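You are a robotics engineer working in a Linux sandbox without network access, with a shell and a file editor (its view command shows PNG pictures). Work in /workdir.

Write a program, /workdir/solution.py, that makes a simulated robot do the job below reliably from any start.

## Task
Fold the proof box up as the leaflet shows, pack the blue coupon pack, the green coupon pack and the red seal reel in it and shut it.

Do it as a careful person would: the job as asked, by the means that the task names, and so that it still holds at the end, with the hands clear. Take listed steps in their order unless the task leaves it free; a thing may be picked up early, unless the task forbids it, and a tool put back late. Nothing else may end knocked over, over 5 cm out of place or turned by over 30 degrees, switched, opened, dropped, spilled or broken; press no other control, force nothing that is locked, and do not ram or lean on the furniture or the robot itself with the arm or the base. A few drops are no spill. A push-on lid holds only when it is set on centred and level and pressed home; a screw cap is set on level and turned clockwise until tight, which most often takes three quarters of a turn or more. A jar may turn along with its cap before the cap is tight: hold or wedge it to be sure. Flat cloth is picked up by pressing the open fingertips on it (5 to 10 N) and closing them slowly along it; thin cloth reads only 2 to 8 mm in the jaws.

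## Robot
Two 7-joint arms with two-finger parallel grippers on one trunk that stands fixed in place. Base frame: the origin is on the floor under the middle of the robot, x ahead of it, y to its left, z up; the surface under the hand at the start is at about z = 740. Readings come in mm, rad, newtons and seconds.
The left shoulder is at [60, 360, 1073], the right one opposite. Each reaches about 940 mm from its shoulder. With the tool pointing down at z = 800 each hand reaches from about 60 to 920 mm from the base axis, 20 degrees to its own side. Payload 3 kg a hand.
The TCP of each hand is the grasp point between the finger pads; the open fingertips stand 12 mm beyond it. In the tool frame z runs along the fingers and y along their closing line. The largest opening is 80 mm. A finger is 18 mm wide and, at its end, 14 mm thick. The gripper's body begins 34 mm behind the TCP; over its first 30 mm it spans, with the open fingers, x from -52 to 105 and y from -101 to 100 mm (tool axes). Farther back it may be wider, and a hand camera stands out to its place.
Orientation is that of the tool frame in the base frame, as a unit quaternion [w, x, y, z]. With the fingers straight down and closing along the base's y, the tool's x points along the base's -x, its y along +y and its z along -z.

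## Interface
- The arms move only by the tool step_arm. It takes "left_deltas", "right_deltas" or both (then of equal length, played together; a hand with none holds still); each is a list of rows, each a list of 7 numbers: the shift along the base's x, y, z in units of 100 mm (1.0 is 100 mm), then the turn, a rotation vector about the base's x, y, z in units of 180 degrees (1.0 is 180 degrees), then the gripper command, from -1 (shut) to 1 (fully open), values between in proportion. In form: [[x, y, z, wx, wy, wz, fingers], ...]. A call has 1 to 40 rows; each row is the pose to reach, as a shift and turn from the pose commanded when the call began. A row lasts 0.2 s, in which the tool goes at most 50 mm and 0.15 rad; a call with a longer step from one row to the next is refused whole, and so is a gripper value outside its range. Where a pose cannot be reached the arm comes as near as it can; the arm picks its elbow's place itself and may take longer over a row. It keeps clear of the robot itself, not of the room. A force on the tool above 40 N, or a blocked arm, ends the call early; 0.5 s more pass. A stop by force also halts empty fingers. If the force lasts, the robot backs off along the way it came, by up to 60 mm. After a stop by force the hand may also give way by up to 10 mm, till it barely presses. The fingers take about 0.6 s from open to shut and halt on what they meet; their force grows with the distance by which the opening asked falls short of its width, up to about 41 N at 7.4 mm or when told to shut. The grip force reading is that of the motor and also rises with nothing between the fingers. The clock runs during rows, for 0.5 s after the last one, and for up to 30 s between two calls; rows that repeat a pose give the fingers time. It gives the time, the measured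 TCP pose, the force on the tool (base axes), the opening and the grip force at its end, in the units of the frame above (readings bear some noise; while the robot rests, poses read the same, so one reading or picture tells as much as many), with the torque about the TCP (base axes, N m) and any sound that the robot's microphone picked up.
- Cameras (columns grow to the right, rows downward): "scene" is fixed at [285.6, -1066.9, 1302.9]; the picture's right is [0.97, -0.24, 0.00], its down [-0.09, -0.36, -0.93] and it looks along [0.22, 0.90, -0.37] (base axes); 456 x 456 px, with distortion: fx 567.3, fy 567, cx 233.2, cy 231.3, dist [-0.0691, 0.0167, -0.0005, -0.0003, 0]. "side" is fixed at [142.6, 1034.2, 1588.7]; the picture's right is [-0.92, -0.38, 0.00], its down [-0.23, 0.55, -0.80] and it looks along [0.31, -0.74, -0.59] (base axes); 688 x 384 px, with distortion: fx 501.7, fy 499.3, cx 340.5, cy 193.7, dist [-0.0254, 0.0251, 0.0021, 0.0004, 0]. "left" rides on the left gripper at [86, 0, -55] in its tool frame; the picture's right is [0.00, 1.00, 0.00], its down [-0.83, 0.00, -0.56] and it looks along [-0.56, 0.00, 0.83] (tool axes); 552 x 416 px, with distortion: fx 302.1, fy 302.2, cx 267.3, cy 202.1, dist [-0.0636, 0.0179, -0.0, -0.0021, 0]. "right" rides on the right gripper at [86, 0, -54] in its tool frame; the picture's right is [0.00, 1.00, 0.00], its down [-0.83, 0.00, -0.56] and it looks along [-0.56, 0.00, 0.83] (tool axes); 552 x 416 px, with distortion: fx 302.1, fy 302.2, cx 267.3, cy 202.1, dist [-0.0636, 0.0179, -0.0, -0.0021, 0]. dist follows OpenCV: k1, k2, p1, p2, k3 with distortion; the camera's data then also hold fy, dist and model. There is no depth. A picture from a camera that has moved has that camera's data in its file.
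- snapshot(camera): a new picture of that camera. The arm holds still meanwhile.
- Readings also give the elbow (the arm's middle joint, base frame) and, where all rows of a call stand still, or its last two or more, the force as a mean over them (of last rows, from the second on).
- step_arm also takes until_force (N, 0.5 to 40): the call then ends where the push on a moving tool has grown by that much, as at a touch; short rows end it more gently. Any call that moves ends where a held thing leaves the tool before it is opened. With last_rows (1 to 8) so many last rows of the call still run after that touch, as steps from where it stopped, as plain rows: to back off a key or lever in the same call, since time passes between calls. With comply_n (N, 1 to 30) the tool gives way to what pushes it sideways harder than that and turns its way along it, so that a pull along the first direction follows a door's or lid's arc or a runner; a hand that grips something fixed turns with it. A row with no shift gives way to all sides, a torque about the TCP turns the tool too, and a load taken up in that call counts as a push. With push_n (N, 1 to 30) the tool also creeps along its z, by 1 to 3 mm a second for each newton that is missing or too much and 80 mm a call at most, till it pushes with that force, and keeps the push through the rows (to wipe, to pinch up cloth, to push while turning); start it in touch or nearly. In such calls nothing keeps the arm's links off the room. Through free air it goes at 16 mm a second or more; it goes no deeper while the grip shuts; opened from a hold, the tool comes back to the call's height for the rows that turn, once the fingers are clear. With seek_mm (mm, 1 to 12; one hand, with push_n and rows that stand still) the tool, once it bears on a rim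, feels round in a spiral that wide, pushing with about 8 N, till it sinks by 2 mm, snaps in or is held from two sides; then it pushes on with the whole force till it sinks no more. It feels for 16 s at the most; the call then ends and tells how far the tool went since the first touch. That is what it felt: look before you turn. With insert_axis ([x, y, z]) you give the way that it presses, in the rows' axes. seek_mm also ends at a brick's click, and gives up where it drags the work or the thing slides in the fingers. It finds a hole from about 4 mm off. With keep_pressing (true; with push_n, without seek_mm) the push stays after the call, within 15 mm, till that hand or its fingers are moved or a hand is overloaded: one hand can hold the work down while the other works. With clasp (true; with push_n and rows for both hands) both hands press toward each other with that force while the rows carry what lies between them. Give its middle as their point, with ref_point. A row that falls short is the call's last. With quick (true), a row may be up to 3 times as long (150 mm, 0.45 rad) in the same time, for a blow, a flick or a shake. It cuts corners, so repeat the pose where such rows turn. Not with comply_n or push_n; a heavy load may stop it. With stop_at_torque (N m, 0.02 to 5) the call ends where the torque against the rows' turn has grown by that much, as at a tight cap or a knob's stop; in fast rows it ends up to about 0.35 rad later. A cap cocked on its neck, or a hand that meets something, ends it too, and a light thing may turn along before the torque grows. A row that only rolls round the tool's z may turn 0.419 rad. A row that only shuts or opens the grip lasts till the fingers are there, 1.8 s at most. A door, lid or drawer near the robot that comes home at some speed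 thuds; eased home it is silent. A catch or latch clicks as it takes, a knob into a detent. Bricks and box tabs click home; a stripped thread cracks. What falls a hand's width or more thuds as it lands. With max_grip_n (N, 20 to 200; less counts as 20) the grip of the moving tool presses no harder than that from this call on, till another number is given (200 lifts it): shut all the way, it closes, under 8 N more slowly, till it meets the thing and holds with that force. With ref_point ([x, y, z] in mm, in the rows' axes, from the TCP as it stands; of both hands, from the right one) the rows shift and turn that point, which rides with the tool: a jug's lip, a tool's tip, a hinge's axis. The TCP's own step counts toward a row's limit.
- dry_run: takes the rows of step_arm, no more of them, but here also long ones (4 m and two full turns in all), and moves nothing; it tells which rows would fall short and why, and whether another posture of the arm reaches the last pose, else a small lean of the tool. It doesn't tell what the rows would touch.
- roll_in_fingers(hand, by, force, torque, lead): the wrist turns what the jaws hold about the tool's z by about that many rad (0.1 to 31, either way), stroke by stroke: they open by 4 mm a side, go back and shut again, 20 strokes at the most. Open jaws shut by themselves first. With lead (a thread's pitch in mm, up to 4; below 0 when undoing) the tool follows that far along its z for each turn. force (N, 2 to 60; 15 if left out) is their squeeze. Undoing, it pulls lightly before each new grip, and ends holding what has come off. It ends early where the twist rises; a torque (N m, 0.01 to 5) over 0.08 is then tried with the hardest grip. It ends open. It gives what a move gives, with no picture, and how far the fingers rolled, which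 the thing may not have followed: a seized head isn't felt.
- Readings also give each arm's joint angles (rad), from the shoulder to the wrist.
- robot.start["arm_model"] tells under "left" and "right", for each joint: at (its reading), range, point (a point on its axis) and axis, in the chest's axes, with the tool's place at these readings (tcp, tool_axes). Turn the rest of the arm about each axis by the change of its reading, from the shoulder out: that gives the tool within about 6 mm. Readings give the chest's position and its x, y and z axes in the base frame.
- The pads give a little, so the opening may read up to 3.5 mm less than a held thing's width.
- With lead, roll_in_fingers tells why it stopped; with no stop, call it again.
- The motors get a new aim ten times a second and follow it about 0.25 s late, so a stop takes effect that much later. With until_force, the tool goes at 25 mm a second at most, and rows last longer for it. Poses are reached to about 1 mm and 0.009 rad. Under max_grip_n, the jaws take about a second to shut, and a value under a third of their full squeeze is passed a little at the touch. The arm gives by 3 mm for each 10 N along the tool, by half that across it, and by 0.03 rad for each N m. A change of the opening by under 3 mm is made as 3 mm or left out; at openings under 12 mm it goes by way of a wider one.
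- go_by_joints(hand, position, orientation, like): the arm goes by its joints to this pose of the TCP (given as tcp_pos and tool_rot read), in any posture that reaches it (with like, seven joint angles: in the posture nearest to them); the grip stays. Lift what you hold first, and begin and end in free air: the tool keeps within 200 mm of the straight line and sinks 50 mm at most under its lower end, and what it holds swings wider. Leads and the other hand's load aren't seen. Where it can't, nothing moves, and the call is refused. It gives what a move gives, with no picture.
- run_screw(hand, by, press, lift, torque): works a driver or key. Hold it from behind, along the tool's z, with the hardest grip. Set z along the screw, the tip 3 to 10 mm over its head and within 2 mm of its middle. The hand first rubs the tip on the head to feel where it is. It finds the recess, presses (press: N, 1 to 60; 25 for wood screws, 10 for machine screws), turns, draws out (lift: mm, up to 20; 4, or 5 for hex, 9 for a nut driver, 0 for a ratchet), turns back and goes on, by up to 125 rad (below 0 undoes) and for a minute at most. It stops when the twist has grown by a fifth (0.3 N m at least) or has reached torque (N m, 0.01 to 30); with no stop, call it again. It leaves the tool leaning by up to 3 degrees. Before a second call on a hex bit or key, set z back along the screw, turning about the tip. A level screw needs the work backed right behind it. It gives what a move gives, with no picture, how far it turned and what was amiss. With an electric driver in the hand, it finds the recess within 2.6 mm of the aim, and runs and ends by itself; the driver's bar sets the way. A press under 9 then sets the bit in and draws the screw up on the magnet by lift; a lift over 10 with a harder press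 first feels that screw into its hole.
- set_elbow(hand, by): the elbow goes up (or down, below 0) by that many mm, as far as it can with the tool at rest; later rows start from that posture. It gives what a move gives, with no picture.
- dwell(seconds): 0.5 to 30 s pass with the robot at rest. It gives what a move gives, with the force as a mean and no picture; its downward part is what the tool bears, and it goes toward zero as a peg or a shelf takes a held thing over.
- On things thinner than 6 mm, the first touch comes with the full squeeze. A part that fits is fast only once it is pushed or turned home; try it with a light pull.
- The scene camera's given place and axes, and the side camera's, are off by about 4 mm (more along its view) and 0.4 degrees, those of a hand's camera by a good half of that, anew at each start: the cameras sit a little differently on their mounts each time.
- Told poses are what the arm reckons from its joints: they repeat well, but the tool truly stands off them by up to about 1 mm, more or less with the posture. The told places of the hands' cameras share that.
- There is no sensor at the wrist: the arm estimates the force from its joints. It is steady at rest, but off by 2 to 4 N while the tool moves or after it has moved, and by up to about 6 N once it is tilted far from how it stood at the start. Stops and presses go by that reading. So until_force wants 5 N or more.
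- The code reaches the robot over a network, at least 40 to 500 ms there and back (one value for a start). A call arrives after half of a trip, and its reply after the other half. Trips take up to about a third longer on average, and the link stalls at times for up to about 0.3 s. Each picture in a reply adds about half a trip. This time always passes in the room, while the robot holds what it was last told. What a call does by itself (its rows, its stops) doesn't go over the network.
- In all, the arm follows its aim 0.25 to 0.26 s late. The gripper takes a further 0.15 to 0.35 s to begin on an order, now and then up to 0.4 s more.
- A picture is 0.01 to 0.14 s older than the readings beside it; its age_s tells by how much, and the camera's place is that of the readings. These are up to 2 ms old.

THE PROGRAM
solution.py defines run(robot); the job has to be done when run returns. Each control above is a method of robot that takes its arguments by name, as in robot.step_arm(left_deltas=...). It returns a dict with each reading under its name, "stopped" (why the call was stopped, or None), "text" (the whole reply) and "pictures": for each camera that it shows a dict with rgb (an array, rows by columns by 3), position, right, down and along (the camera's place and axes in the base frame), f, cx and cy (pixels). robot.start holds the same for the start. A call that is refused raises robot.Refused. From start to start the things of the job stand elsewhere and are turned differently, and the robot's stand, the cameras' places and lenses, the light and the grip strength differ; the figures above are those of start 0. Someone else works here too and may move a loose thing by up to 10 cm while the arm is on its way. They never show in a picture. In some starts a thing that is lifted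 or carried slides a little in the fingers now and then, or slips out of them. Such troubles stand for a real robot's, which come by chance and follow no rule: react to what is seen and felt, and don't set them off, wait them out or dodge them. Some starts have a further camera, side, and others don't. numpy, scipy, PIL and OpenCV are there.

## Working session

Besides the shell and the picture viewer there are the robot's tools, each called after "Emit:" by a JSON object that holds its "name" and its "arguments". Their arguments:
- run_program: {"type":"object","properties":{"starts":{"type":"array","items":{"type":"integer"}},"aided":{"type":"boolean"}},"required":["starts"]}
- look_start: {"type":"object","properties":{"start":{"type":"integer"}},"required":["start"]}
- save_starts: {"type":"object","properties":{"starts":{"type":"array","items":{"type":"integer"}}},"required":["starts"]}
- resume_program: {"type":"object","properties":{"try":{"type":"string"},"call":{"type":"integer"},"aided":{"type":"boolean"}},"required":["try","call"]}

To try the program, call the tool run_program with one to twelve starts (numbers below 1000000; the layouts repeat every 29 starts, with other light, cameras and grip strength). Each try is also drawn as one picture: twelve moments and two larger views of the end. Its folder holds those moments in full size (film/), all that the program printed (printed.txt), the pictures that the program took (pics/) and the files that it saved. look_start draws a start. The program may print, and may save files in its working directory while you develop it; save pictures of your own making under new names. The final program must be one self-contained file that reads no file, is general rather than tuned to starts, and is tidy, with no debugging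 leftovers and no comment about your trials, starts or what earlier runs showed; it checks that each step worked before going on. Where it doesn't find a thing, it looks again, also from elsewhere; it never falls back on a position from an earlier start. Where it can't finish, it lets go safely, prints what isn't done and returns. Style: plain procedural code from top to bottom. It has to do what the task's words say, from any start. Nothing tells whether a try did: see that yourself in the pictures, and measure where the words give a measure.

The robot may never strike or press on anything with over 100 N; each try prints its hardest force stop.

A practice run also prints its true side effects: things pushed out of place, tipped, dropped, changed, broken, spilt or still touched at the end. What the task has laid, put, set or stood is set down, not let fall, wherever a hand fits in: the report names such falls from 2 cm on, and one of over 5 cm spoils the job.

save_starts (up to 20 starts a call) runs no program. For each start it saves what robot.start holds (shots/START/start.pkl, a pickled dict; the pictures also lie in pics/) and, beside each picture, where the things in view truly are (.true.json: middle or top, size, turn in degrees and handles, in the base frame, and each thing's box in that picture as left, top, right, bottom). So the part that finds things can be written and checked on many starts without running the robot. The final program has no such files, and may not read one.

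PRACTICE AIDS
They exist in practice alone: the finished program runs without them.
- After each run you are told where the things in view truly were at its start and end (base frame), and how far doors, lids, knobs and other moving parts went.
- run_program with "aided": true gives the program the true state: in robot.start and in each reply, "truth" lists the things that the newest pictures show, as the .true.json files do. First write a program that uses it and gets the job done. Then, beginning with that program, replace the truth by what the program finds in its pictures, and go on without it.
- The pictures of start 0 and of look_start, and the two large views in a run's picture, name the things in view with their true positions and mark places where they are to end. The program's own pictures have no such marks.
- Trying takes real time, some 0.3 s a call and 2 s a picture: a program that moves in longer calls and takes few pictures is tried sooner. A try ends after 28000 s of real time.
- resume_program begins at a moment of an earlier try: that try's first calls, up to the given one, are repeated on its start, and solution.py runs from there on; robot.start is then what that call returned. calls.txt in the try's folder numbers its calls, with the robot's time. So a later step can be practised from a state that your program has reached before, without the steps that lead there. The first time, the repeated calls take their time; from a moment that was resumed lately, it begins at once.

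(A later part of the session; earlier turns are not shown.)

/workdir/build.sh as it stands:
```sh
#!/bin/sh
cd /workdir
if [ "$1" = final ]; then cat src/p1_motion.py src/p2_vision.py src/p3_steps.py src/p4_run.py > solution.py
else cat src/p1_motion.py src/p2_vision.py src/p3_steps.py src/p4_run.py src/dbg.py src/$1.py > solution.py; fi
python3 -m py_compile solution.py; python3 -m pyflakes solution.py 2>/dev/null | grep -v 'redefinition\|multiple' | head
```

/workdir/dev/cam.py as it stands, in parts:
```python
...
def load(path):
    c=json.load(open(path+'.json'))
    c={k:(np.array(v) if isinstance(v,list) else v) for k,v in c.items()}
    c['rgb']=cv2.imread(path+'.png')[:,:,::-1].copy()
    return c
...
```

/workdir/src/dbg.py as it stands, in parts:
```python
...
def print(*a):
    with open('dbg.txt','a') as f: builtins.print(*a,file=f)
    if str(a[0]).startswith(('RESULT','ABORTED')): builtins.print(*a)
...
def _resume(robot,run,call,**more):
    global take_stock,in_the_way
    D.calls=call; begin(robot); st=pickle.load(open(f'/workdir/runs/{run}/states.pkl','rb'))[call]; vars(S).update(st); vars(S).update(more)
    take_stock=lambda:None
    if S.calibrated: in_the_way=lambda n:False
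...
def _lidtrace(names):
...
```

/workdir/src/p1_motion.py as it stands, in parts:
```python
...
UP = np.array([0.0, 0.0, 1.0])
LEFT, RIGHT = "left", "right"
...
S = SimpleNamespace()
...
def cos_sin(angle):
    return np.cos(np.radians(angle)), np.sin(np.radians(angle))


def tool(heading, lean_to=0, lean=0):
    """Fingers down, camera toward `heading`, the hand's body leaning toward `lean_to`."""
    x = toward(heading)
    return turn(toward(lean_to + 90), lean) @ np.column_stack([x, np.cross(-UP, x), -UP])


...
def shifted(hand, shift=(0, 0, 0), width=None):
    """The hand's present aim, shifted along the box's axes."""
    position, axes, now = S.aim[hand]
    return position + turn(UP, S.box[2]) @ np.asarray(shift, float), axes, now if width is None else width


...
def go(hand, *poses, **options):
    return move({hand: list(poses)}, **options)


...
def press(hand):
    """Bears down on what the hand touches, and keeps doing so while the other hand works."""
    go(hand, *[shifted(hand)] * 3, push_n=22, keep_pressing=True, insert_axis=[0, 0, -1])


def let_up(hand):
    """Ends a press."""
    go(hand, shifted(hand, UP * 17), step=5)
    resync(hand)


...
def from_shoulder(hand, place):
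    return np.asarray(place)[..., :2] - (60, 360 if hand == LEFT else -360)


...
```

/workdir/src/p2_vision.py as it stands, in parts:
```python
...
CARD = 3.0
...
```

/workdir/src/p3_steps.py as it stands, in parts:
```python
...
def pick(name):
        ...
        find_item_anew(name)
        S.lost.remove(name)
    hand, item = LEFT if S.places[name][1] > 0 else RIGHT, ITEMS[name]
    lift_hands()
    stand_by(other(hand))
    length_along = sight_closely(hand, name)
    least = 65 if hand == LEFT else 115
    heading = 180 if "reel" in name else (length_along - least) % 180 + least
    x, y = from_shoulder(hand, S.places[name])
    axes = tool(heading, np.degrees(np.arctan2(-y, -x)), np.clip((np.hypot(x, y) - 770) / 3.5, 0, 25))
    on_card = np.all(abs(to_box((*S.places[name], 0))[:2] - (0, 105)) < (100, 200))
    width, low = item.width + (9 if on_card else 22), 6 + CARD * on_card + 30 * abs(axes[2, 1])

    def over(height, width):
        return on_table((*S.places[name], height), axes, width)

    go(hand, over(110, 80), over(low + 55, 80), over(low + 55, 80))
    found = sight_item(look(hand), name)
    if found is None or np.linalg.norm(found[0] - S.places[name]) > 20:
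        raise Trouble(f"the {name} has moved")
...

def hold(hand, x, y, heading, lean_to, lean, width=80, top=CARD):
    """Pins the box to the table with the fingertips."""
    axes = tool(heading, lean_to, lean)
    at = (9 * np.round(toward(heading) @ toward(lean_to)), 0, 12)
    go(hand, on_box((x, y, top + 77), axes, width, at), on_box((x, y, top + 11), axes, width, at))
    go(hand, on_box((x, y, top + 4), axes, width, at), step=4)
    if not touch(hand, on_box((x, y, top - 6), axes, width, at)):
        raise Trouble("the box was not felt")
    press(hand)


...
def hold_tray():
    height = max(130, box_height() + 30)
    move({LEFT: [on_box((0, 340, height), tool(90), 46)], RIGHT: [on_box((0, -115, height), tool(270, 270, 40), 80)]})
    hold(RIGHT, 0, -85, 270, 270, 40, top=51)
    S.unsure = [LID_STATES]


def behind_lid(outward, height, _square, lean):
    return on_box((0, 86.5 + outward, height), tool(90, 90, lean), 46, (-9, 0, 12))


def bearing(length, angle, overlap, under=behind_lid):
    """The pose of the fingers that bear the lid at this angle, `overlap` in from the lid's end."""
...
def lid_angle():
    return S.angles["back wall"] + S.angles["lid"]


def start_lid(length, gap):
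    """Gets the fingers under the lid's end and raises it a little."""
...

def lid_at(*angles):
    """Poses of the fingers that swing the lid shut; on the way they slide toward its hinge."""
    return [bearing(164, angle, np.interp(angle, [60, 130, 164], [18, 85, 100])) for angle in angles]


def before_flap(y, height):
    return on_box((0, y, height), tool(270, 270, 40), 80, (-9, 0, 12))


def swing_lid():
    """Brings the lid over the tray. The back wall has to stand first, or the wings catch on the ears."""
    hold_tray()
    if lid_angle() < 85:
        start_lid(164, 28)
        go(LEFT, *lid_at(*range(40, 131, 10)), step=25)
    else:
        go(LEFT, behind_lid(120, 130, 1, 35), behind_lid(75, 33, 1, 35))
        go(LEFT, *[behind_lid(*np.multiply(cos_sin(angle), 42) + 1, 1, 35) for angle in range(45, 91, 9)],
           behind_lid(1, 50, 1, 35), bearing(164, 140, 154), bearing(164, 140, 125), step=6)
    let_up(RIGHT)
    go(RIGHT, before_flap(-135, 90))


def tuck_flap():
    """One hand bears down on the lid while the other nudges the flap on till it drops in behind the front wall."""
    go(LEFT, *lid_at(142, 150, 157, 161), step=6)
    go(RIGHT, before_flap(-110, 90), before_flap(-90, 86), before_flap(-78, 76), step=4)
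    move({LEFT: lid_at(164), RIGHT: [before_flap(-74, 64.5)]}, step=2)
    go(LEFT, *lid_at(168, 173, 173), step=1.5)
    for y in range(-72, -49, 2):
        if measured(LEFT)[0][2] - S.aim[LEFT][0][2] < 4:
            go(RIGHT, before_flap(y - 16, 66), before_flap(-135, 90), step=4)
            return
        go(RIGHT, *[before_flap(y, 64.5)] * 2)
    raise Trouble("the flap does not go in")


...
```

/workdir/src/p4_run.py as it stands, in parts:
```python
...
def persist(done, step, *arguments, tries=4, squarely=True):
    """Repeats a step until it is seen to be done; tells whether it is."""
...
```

```bash
cd /workdir && cat runs/092_start1/dbg.txt | cut -c1-400
```

```text
left hand would fall short: row 1, 2, 3, 4, 5 (row 1: joint 2, 4 at its end (1 is at the shoulder); short by 18.0 mm and 0.244 rad; another posture of the arm reaches the last pose)
0 230 0 -30:182 0:172 30:172 60:162 90:162 120:194 150:162 180:194 210:162 240:184 270:164
0 230 22 -30:182 0:172 30:162 60:152 90:152 120:164 150:304 180:164 210:304 240:154 270:21b
0 250 0 -30:42 0:32 30:32 60:32 90:54 120:64 150:74 180:64 210:74 240:64 270:54
0 250 22 -30:42 0:42 30:32 60:32 90:12b 120:54 150:64 180:54 210:13b 240:54 270:11b
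0 270 0 -30:ok 0:54 30:217 60:ok 90:ok 120:ok 150:ok 180:ok 210:ok 240:ok 270:ok
0 270 22 -30:ok 0:154 30:34 60:ok 90:ok 120:ok 150:ok 180:ok 210:ok 240:ok 270:ok
0 290 0 -30:ok 0:274 30:ok 60:ok 90:ok 120:ok 150:ok 180:ok 210:ok 240:ok 270:ok
0 290 22 -30:ok 0:274 30:274 60:284 90:ok 120:ok 150:ok 180:ok 210:ok 240:ok 270:ok
0 310 0 -30:ok 0:ok 30:ok 60:ok 90:ok 120:ok 150:ok 180:ok 210:ok 240:ok 270:ok
0 310 22 -30:ok 0:ok 30:ok 60:ok 90:ok 120:ok 150:ok 180:ok 210:ok 240:ok 270:ok
6 230 0 -30:182 0:172 30:172 60:162 90:162 120:194 150:162 180:194 210:162 240:184 270:164
6 230 22 -30:182 0:172 30:162 60:152 90:152 120:164 150:304 180:164 210:304 240:154 270:21b
6 250 0 -30:42 0:32 30:32 60:32 90:54 120:64 150:74 180:64 210:74 240:64 270:54
6 250 22 -30:42 0:42 30:32 60:32 90:12b 120:54 150:64 180:54 210:13b 240:54 270:11b
6 270 0 -30:ok 0:194 30:ok 60:ok 90:ok 120:ok 150:ok 180:ok 210:ok 240:ok 270:ok
6 270 22 -30:ok 0:ok 30:ok 60:ok 90:ok 120:ok 150:ok 180:ok 210:ok 240:ok 270:ok
6 290 0 -30:ok 0:ok 30:ok 60:ok 90:ok 120:ok 150:ok 180:ok 210:ok 240:ok 270:ok
6 290 22 -30:ok 0:ok 30:ok 60:ok 90:ok 120:ok 150:ok 180:ok 210:ok 240:ok 270:ok
6 310 0 -30:ok 0:ok 30:ok 60:ok 90:ok 120:ok 150:ok 180:ok 210:ok 240:ok 270:ok
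6 310 22 -30:ok 0:ok 30:ok 60:ok 90:ok 120:ok 150:ok 180:ok 210:ok 240:ok 270:ok
12 230 0 -30:182 0:172 30:172 60:162 90:162 120:194 150:162 180:194 210:162 240:184 270:164
12 230 22 -30:182 0:172 30:162 60:152 90:152 120:164 150:304 180:164 210:304 240:154 270:21b
12 250 0 -30:42 0:32 30:32 60:32 90:54 120:64 150:74 180:64 210:74 240:64 270:54
12 250 22 -30:42 0:42 30:32 60:32 90:12b 120:54 150:64 180:54 210:13b 240:54 270:11b
12 270 0 -30:ok 0:ok 30:ok 60:ok 90:ok 120:ok 150:ok 180:ok 210:ok 240:ok 270:ok
12 270 22 -30:ok 0:ok 30:ok 60:ok 90:ok 120:ok 150:ok 180:ok 210:ok 240:ok 270:ok
12 290 0 -30:ok 0:ok 30:ok 60:ok 90:ok 120:ok 150:ok 180:ok 210:ok 240:ok 270:ok
12 290 22 -30:ok 0:ok 30:ok 60:ok 90:ok 120:ok 150:ok 180:ok 210:ok 240:ok 270:ok
12 310 0 -30:ok 0:ok 30:ok 60:ok 90:ok 120:ok 150:ok 180:ok 210:ok 240:ok 270:ok
12 310 22 -30:ok 0:ok 30:ok 60:ok 90:ok 120:ok 150:ok 180:ok 210:ok 240:ok 270:ok
every row is in reach
```

```bash
cd /workdir && python3 - <<'EOF'
import pickle
for e in pickle.load(open('runs/091_start1/log.pkl','rb')):
    if e['call']>415 and e['call']<450 and e['cam']=='left': print(e['call'],e['who'],e['reply']['left_tcp_pos'],e['reply']['left_joint angles'],e['reply']['left_elbow'])
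EOF
sed -n 425,431p runs/091_start1/calls.txt | cut -c1-250; grep -v "sight\|click" runs/091_start1/dbg.txt | sed -n 12,32p | cut -c1-220
```

```text
418 fold_flap/locate/locate [452.9, 99.4, 974.5] [-2.335, -0.021, 2.876, 2.274, 0.155, 1.077, 0.454] [135.0, 313.2, 1386.9]
422 pack/locate/locate [453.4, 99.1, 974.5] [-2.337, -0.026, 2.876, 2.265, 0.161, 1.089, 0.45] [136.9, 312.1, 1386.9]
426 pick/sight_closely/sight_closely [365.2, 463.6, 857.1] [-2.363, -0.166, 2.129, 2.58, -0.009, 1.047, -0.267] [177.0, 342.8, 1377.0]
428 persist/pack/pick [323.5, 471.2, 813.7] [-2.353, 0.098, 1.754, 3.028, -0.627, 0.161, 0.834] [106.0, 427.7, 1389.0]
437 persist/locate/locate [452.9, 98.4, 975.2] [0.218, 0.024, 0.325, 2.267, 0.143, 1.086, 0.464] [138.2, 316.1, 1387.1]
440 pack/locate/locate [452.9, 99.6, 974.1] [0.216, 0.019, 0.325, 2.279, 0.15, 1.07, 0.454] [137.1, 316.0, 1387.0]
444 pick/sight_closely/sight_closely [364.3, 471.0, 856.0] [-0.182, 0.093, -0.093, 2.574, -0.166, 1.052, -0.155] [167.9, 387.9, 1380.1]
446 persist/pack/pick [324.3, 471.7, 813.0] [0.829, -0.084, -1.415, 3.028, -0.6, 0.15, 0.791] [111.0, 424.9, 1389.0]
425 733.6 s step_arm
426 733.7 s snapshot
427 736.8 s step_arm
428 736.9 s snapshot
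429 738.4 s step_arm
430 738.6 s snapshot
431 740.1 s step_arm
#178 fold_ears: [ 439.8 -115.5    0.5] err [ 2.   1.4 -0.2] | ns=88 fs=87 | TRUE lfe=83 rbe=88 rfe=83
#205 raise_front: [ 439.4 -115.7    0.1] err [ 1.7  1.3 -0.2] | fw=20 ns=88 fs=87 | TRUE fw=13 wt=9
  #230 go_by_joints right 
#232 roll_front: [ 439.3 -116.7   -0.1] err [ 2.1 -1.1 -0.2] |  | TRUE fw=89 iw=90 lfe=90 ls=89 rfe=90 rs=89 wt=89
  #252 [420] persist/fold_back_wall/start_lid stopped in row 10 (right hand): the force on the tool passed its limit at 40 N (the readings are fro ('l', [442.0, 197.0, 846.0], [-0.9, 0.3, -2.1])
fold back wall: stopped in row 10 (right hand): the force on the tool passed its limit at 40 N (the readings are from after the stop); the commanded pose is now the measured one
  TROUBLE 252 [('fold_back_wall', 1143), ('start_lid', 1131), ('go', 176), ('move', 171)]
  #260 go_by_joints left 
#262 persist: [ 441.  -144.8   -0.1] err [ 2.3 -1.  -0.1] | bw=-3 lid=4 | TRUE lbe=88 lid=2
  #271 go_by_joints left 
#273 slide_box: [ 436.9 -113.2   -0.1] err [ 2.1 -0.6 -0.2] | bw=-3 lid=7 | TRUE 
  #305 go_by_joints left 
#307 fold_back_wall: [ 437.1 -114.4   -0.3] err [ 1.8 -1.  -0. ] | bw=-1 lid=10 | TRUE lid=6
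  #327 go_by_joints left 
#329 fold_back_wall: [ 437.7 -114.5   -0.4] err [ 2.2 -0.4 -0.3] | bw=-1 lid=10 | TRUE 
  #358 go_by_joints right 
#360 fold_wing/fold_lengthwise: [ 440.2 -115.7    0.6] err [ 1.9 -1.6  0.7] | bw=2 lid=7 nw=104 | TRUE llw=89
  #388 go_by_joints left 
#390 fold_wing/fold_lengthwise: [ 439.1 -114.5    0.6] err [ 1.8 -1.4  0.6] | bw=6 lid=2 nw=103 fw=92 | TRUE rlw=90
  #417 go_by_joints left 
#419 fold_flap: [ 440.5 -115.4    0.8] err [ 1.8 -1.7  0.5] | bw=7 lid=1 flap=67 nw=103 fw=93 | TRUE lf=70
```

```bash
cd /workdir && python3 - <<'EOF'
s=open('src/p3_steps.py').read()
a=s.index('def lid_at('); b=s.index('def before_flap')
s=s[:a]+'''def lid_at(*angles):
    """Poses of the fingers on the lid, near its hinge, where they leave room for the other hand at the flap."""
    return [bearing(164, angle, 100) for angle in angles]


'''+s[b:]
a=s.index('def swing_lid():'); b=s.index('    go(RIGHT, before_flap(-110, 90), before_flap(-90, 86)')
s=s[:a]+'''def swing_lid():
    """Brings the lid over the tray. The back wall has to stand first, or the wings catch on the ears."""
    hold_tray()
    if lid_angle() < 85:
        start_lid(164, 28)
        go(LEFT, *[bearing(164, angle, 18) for angle in range(40, 131, 10)], step=25)
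        onward = [bearing(164, angle, 18) for angle in (138, 146, 153, 160)]
    else:
        go(LEFT, behind_lid(120, 130, 1, 35), behind_lid(75, 33, 1, 35))
        go(LEFT, *[behind_lid(*np.multiply(cos_sin(angle), 42) + 1, 1, 35) for angle in range(45, 91, 9)],
           behind_lid(1, 50, 1, 35), bearing(164, 140, 154), bearing(164, 140, 125), step=6)
        onward = lid_at(142, 150, 157)
    let_up(RIGHT)
    go(RIGHT, before_flap(-145, 90))
    go(LEFT, *onward, step=10)


def tuck_flap():
    """One hand bears down on the lid while the other nudges the flap on till it drops in behind the front wall."""
    go(LEFT, *lid_at(161), step=8)
'''+s[b:]
old=s[s.index("    x, y = from_shoulder(hand, S.places[name])\n"):s.index("    on_card = ")]
s=s.replace(old,'''    x, y = from_shoulder(hand, S.places[name])
    lean = np.interp(np.hypot(x, y), [260, 335, 770, 860], [15, 0, 0, -25])
    axes = tool(heading, np.degrees(np.arctan2(y, x)), lean)
''')
s=s.replace('''def hold(hand, x, y, heading, lean_to, lean, width=80, top=CARD):
    """Pins the box to the table with the fingertips."""
''','''def hold(hand, x, y, heading, lean_to, lean, width=80, top=CARD, push=22):
    """Pins the box to the table with the fingertips."""
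    S.pinning = push
''')
s=s.replace("hold(RIGHT, 0, -85, 270, 270, 40, top=51)","hold(RIGHT, 0, -85, 270, 270, 40, top=51, push=16)")
open('src/p3_steps.py','w').write(s)
s=open('src/p1_motion.py').read()
s=s.replace("push_n=22, keep_pressing","push_n=S.pinning, keep_pressing")
s=s.replace('''    """Ends a press."""
    go(hand, shifted(hand, UP * 17), step=5)
''','''    """Ends a press. A stop by force ends it just as well."""
    with suppress(Trouble):
        go(hand, shifted(hand, UP * 17), step=5)
''')
open('src/p1_motion.py','w').write(s)
EOF
cat > src/t3.py <<'EOF'
def run(robot):
    _resume(robot,'091_start4',439)
    _lidtrace(['shut','swing_lid','tuck_flap'])
    print('RESULT',persist(is_shut, shut, tries=1, squarely=False))
EOF
./build.sh t3
```

```text
(no output)
```

Emit:
{"name": "resume_program", "arguments": {"try": "runs/091_start4", "call": 439, "aided": true}}

```text
start 4: the program ran to its end; ended at 882 s after 29 calls; force stops 1, the hardest at 44 N; side effects: none; picture: runs/093_start4/film.png
truly, at the start (base frame, mm): proof box middle [588.0, -153.0, 741.0], turned 26.0 degrees; blue coupon pack middle [544.0, 230.0, 750.0], turned -22.0 degrees; proof box inside top [588.0, -151.0, 743.0], turned 26.0 degrees; green coupon pack middle [838.0, 262.0, 750.0], turned 137.0 degrees; red seal reel middle [554.0, -556.0, 751.0], turned 60.0 degrees; proof box left front ear middle [535.0, -305.0, 741.0], turned to -0.0 degrees (shut 90.0, open 0.0); proof box wall top middle [650.0, -277.0, 741.0], turned to -0.0 degrees (shut 90.0, open 0.0); proof box front wall middle [637.0, -252.0, 741.0], turned to -0.0 degrees (shut 90.0, open 0.0); proof box inner wall middle [662.0, -301.0, 741.0], turned to -0.0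 degrees (shut 90.0, open 0.0); proof box lid flap middle [447.0, 131.0, 741.0], turned to 0.0 degrees (shut 90.0, open 0.0); proof box left side middle [485.0, -204.0, 741.0], turned to 0.0 degrees (shut 90.0, open 0.0); proof box lid middle [492.0, 41.0, 741.0], turned to -0.0 degrees (shut 90.0, open 0.0); proof box right lid wing middle [586.0, 91.0, 741.0], turned to 0.0 degrees (shut 90.0, open 0.0); proof box left lid wing middle [396.0, -3.0, 741.0], turned to 0.0 degrees (shut 90.0, open 0.0); proof box right front ear middle [742.0, -202.0, 741.0], turned to -0.0 degrees (shut 90.0, open 0.0); proof box left back ear middle [436.0, -105.0, 741.0], turned to 0.0 degrees (shut 90.0, open 0.0)
truly, at the end (base frame, mm): proof box middle [581.0, -161.0, 741.0], turned 1.0 degrees; blue coupon pack middle [608.0, -114.0, 753.0], turned 1.0 degrees; proof box inside top [581.0, -159.0, 743.0], turned 1.0 degrees; green coupon pack middle [611.0, -182.0, 753.0], turned -179.0 degrees; red seal reel middle [525.0, -159.0, 754.0], turned 67.0 degrees; proof box lid flap middle [576.0, 87.0, 878.0], turned to 68.0 degrees (shut 90.0, open 0.0); proof box left front ear middle [520.0, -245.0, 766.0], turned to 89.6 degrees (shut 90.0, open 0.0); proof box wall top middle [582.0, -244.0, 790.0], turned to 89.4 degrees (shut 90.0, open 0.0); proof box left side middle [489.0, -162.0, 766.0], turned to 89.2 degrees (shut 90.0, open 0.0); proof box inner wall middle [582.0, -240.0, 766.0], turned to 89.8 degrees (shut 90.0, open 0.0); proof box front wall middle [582.0, -247.0, 766.0], turned to 89.4 degrees (shut 90.0, open 0.0); proof box left lid wing middle [490.0, 22.0, 820.0], turned to 89.1 degrees (shut 90.0, open 0.0); proof box left back ear middle [514.0,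 -78.0, 766.0], turned to 88.1 degrees (shut 90.0, open 0.0); proof box lid middle [577.0, 34.0, 804.0], turned to 33.5 degrees (shut 90.0, open 0.0); proof box right front ear middle [645.0, -243.0, 766.0], turned to 89.6 degrees (shut 90.0, open 0.0); proof box right side middle [672.0, -159.0, 766.0], turned to 89.2 degrees (shut 90.0, open 0.0)
truly, parts that move: proof box left front ear turns from 90 (shut) to 0 (open) degrees: -0 at the start, -27.5 to 143.8 on the way, 89.6 at the end; proof box wall top turns from 90 (shut) to 0 (open) degrees: -0 at the start, -0 to 97.5 on the way, 89.4 at the end; proof box front wall turns from 90 (shut) to 0 (open) degrees: -0 at the start, -0 to 91.4 on the way, 89.4 at the end; proof box inner wall turns from 90 (shut) to 0 (open) degrees: -0 at the start, -0 to 106.4 on the way, 89.8 at the end; proof box lid flap turns from 90 (shut) to 0 (open) degrees: 0 at the start, 0 to 117.1 on the way, 68 at the end; proof box left side turns from 90 (shut) to 0 (open) degrees: 0 at the start, 0 to 146 on the way, 89.2 at the end; proof box lid turns from 90 (shut) to 0 (open) degrees: -0 at the start, -0.2 to 74.7 on the way, 33.5 at the end; proof box right lid wing turns from 90 (shut) to 0 (open) degrees: 0 at the start, 0 to 152 on the way, 89.6 at the end
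RESULT False
```

```bash
cd /workdir; cat runs/093_start4/dbg.txt | cut -c1-250
```

```text
  #448 [854] shut/swing_lid/traced stopped in row 20 (left hand): the force on the tool passed its limit at 44 N (the readings are from ('l', [582.0, -104.0, 931.0], [-0.7, 0.8, 4.6])
  449 L1184 l bw None lid 74.7 lf 68.0 fwY [-131.8    1. ] flaphinge [  4.1 179. ] L [ -2.5 185. ] [0.8 4.6] R [-71.4  53.2] [0.6 0.2]
shut: stopped in row 20 (left hand): the force on the tool passed its limit at 44 N (the readings are from after the stop); the commanded pose is now the measured one
  TROUBLE 449 [('shut', 1213), ('swing_lid', 1184), ('go', 176), ('traced', 1477), ('move', 171)]
#468 persist: [ 577.1 -115.3    2.1] err [-3.6 45.4  1.1] | bw=10 lid=45 flap=66 nw=91 fw=91 | TRUE fw=89 iw=90 lbe=88 lfe=90 llw=89 ls=89 lid=34 lf=68 rfe=90 rs=89 wt=89
RESULT False
```

```bash
cd /workdir && wc -l src/*.py && cat build.sh
```

```text
  129 src/dbg.py
  231 src/p1_motion.py
  335 src/p2_vision.py
  664 src/p3_steps.py
  127 src/p4_run.py
    7 src/t1.py
    2 src/t2.py
    4 src/t3.py
   17 src/t3_reopen.py
   20 src/t4.py
 1536 total
#!/bin/sh
cd /workdir
if [ "$1" = final ]; then cat src/p1_motion.py src/p2_vision.py src/p3_steps.py src/p4_run.py > solution.py
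else cat src/p1_motion.py src/p2_vision.py src/p3_steps.py src/p4_run.py src/dbg.py src/$1.py > solution.py; fi
python3 -m py_compile solution.py; python3 -m pyflakes solution.py 2>/dev/null | grep -v 'redefinition\|multiple' | head
```

```bash
cd /workdir && cat src/p1_motion.py
```

```text
"""Folds the proof box from its flat blank, packs the coupon packs and the reel in it and shuts it.

Work frame: the base frame, moved up to the table top and mirrored if need be so that the
blank's lid lies to the left. Box frame: origin in the middle of the box's bottom, Y toward
the lid, X away from the robot. Lengths are in mm, angles in degrees, forces in newtons.
A pose is (TCP position, tool axes, opening) in the work frame.
"""
import re
from contextlib import suppress
from types import SimpleNamespace

import cv2
import numpy as np
from scipy.optimize import least_squares
from scipy.spatial.transform import Rotation

TABLE_Z = 740.0
UP = np.array([0.0, 0.0, 1.0])
LEFT, RIGHT = "left", "right"
TIP = (0, 0, 12)
CAMERA = (86, 0, -55)
EASY_POSTURE = [0.2, 0.15, 0.2, 2.1, 0.1, 1.1, 0.4]

S = SimpleNamespace()


class Trouble(Exception):
    """A step did not go as it should."""


# ---------------------------------------------------------------- frames

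def toward(angle):
    return np.array([np.cos(np.radians(angle)), np.sin(np.radians(angle)), 0.0])


def turn(axis, angle):
    return Rotation.from_rotvec(np.asarray(axis, float) * np.radians(angle)).as_matrix()


def cos_sin(angle):
    return np.cos(np.radians(angle)), np.sin(np.radians(angle))


def tool(heading, lean_to=0, lean=0):
    """Fingers down, camera toward `heading`, the hand's body leaning toward `lean_to`."""
    x = toward(heading)
    return turn(toward(lean_to + 90), lean) @ np.column_stack([x, np.cross(-UP, x), -UP])


def on_table(point, axes, width, at=TIP):
    """The pose that puts the tool's point `at` on a point of the work frame."""
    return np.asarray(point, float) - axes @ np.asarray(at, float), axes, width


def from_box(points, box=None):
    x, y, yaw = S.box if box is None else box
    return np.asarray(points, float) @ turn(UP, yaw).T + [x, y, 0]


def to_box(points, box=None):
    x, y, yaw = S.box if box is None else box
    return (np.asarray(points, float) - [x, y, 0]) @ turn(UP, yaw)


def on_box(point, axes, width, at=TIP):
    """As on_table, with the point and the axes given in the box frame."""
    return on_table(from_box(point), turn(UP, S.box[2]) @ axes, width, at)


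def arm(hand):
    """The real arm behind a hand of the work frame."""
    return hand if S.mirror[1] > 0 else other(hand)


def measured(hand):
    w, x, y, z = S.reply[arm(hand) + "_tool_rot"]
    axes = Rotation.from_quat([x, y, z, w]).as_matrix() * np.outer(S.mirror, S.mirror)
    return (np.array(S.reply[arm(hand) + "_tcp_pos"]) - UP * TABLE_Z) * S.mirror, axes


def force(hand):
    return np.array(S.reply[arm(hand) + "_force"]) * S.mirror


def opening(hand):
    return S.reply[arm(hand) + "_width"]


def tip(hand, at=TIP):
    """Where a point of the tool is, in the box frame."""
    position, axes = measured(hand)
    return to_box(position + axes @ np.asarray(at, float))


def resync(hand):
    S.aim[hand] = (*measured(hand), S.aim[hand][2])


def shifted(hand, shift=(0, 0, 0), width=None):
    """The hand's present aim, shifted along the box's axes."""
    position, axes, now = S.aim[hand]
    return position + turn(UP, S.box[2]) @ np.asarray(shift, float), axes, now if width is None else width


def set_mirror(sign):
    widths = {arm(hand): S.aim[hand][2] for hand in S.aim}
    S.mirror = np.array([1.0, sign, 1.0])
    S.aim = {hand: (*measured(hand), widths[arm(hand)]) for hand in S.aim}


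# ---------------------------------------------------------------- moves

def rows_along(ways, step, swing):
    """Cuts each hand's way into rows, so that the hands pass their waypoints together."""
    count = max(len(way) for way in ways.values())
    ways = {hand: [S.aim[hand]] + way + way[-1:] * (count - len(way)) for hand, way in ways.items()}
    rows = {hand: [] for hand in ways}
    for i in range(count):
        turns = {hand: Rotation.from_matrix(way[i + 1][1] @ way[i][1].T).as_rotvec() for hand, way in ways.items()}
        parts = max(max(np.linalg.norm(way[i + 1][0] - way[i][0]) / step, np.linalg.norm(turns[hand]) / swing)
                    for hand, way in ways.items())
        parts = max(1, int(np.ceil(parts - 1e-6)))
        for hand, way in ways.items():
            (p0, axes, w0), (p1, _, w1) = way[i], way[i + 1]
            for t in np.arange(1, parts + 1) / parts:
                turned = Rotation.from_rotvec(turns[hand] * t).as_matrix() @ axes
                rows[hand].append((p0 + (p1 - p0) * t, turned, w0 + (w1 - w0) * t))
    return rows


def row_for(hand, pose):
    position, axes, width = pose
    spin = Rotation.from_matrix(axes @ S.aim[hand][1].T).as_rotvec() * S.mirror * S.mirror[1]
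    grip = np.clip(width / 40 - 1, -1, 1)
    return [float(v) for v in (*((position - S.aim[hand][0]) * S.mirror / 100), *(spin / np.pi), grip)]


def heading_of(hand, axes):
    """Where the camera points, counted so that the wrist can turn from any one value to another."""
    least = -61 if hand == LEFT else 61
    return (np.degrees(np.arctan2(axes[1, 0], axes[0, 0])) - least) % 360 + least


def move(ways, step=40, swing=0.14, **options):
    """Plays the ways of one or both hands. Tells whether a touch that was asked for ended it."""
    for hand, way in ways.items():
        now, then = heading_of(hand, S.aim[hand][1]), heading_of(hand, way[0][1])
        if abs(then - now) > 150:
            go(hand, (S.aim[hand][0], tool((now + then) / 2), S.aim[hand][2]))
    rows = rows_along(ways, step, swing)
    for first in range(0, max(map(len, rows.values())), 40):
        part = {hand: poses[first:first + 40] for hand, poses in rows.items()}
        deltas = {arm(hand) + "_deltas": [row_for(hand, pose) for pose in poses] for hand, poses in part.items()}
        try:
            S.reply = S.robot.step_arm(**deltas, **options)
        except S.robot.Refused as refusal:
            raise Trouble(f"a move was refused: {refusal}")
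        stopped, short = S.reply["stopped"], "out of reach" in S.reply["text"]
        S.clicks += S.reply["text"].count("click")
        for hand, poses in part.items():
            S.aim[hand] = poses[-1]
            if stopped or short or "push_n" in options:
                resync(hand)
        if stopped and "as much as was asked" in stopped:
            return True
        if stopped and "left the tool" in stopped and not S.held:  # card that was squeezed has given way
            at = first + int((re.findall(r"row (\d+)", stopped) or [len(part[hand])])[0])
            return at < len(rows[hand]) and move({hand: poses[at:] for hand, poses in rows.items()}, step, swing, **options)
        if stopped or short:
            raise Trouble(stopped or "a pose is out of reach")
    return False


def go(hand, *poses, **options):
    return move({hand: list(poses)}, **options)


def touch(hand, pose, push=6, step=1.5):
    return go(hand, pose, until_force=push, step=step)


def wait(seconds):
    S.reply = S.robot.dwell(seconds=seconds)


def grip(hand, width, **options):
    go(hand, *[shifted(hand, width=width)] * 3, **options)


def press(hand):
    """Bears down on what the hand touches, and keeps doing so while the other hand works."""
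    go(hand, *[shifted(hand)] * 3, push_n=S.pinning, keep_pressing=True, insert_axis=[0, 0, -1])


def let_up(hand):
    """Ends a press. A stop by force ends it just as well."""
    with suppress(Trouble):
        go(hand, shifted(hand, UP * 17), step=5)
    resync(hand)


def rise(hand, height):
    go(hand, shifted(hand, UP * max(0, height - tip(hand)[2])))


def straighten_arms():
    """An arm that has wound itself up would swing its elbow into the other one's way."""
    for hand in (LEFT, RIGHT):
        side = arm(hand)
        joints = S.reply[side + "_joint angles"]
        if abs(joints[0] - joints[2]) > 0.6:
            try:
                S.reply = S.robot.go_by_joints(hand=side, position=S.reply[side + "_tcp_pos"],
                                               orientation=S.reply[side + "_tool_rot"], like=EASY_POSTURE)
            except S.robot.Refused:
                S.reply = S.robot.set_elbow(hand=side, by=250)
            resync(hand)


def viewpoint(point, heading, lean, width=80):
    """The pose with the hand's camera at a point; at a lean of 34 it looks straight down."""
    return on_table(point, tool(heading, heading + 180, lean), width, CAMERA)


def from_shoulder(hand, place):
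    return np.asarray(place)[..., :2] - (60, 360 if hand == LEFT else -360)


def other(hand):
    return RIGHT if hand == LEFT else LEFT
```

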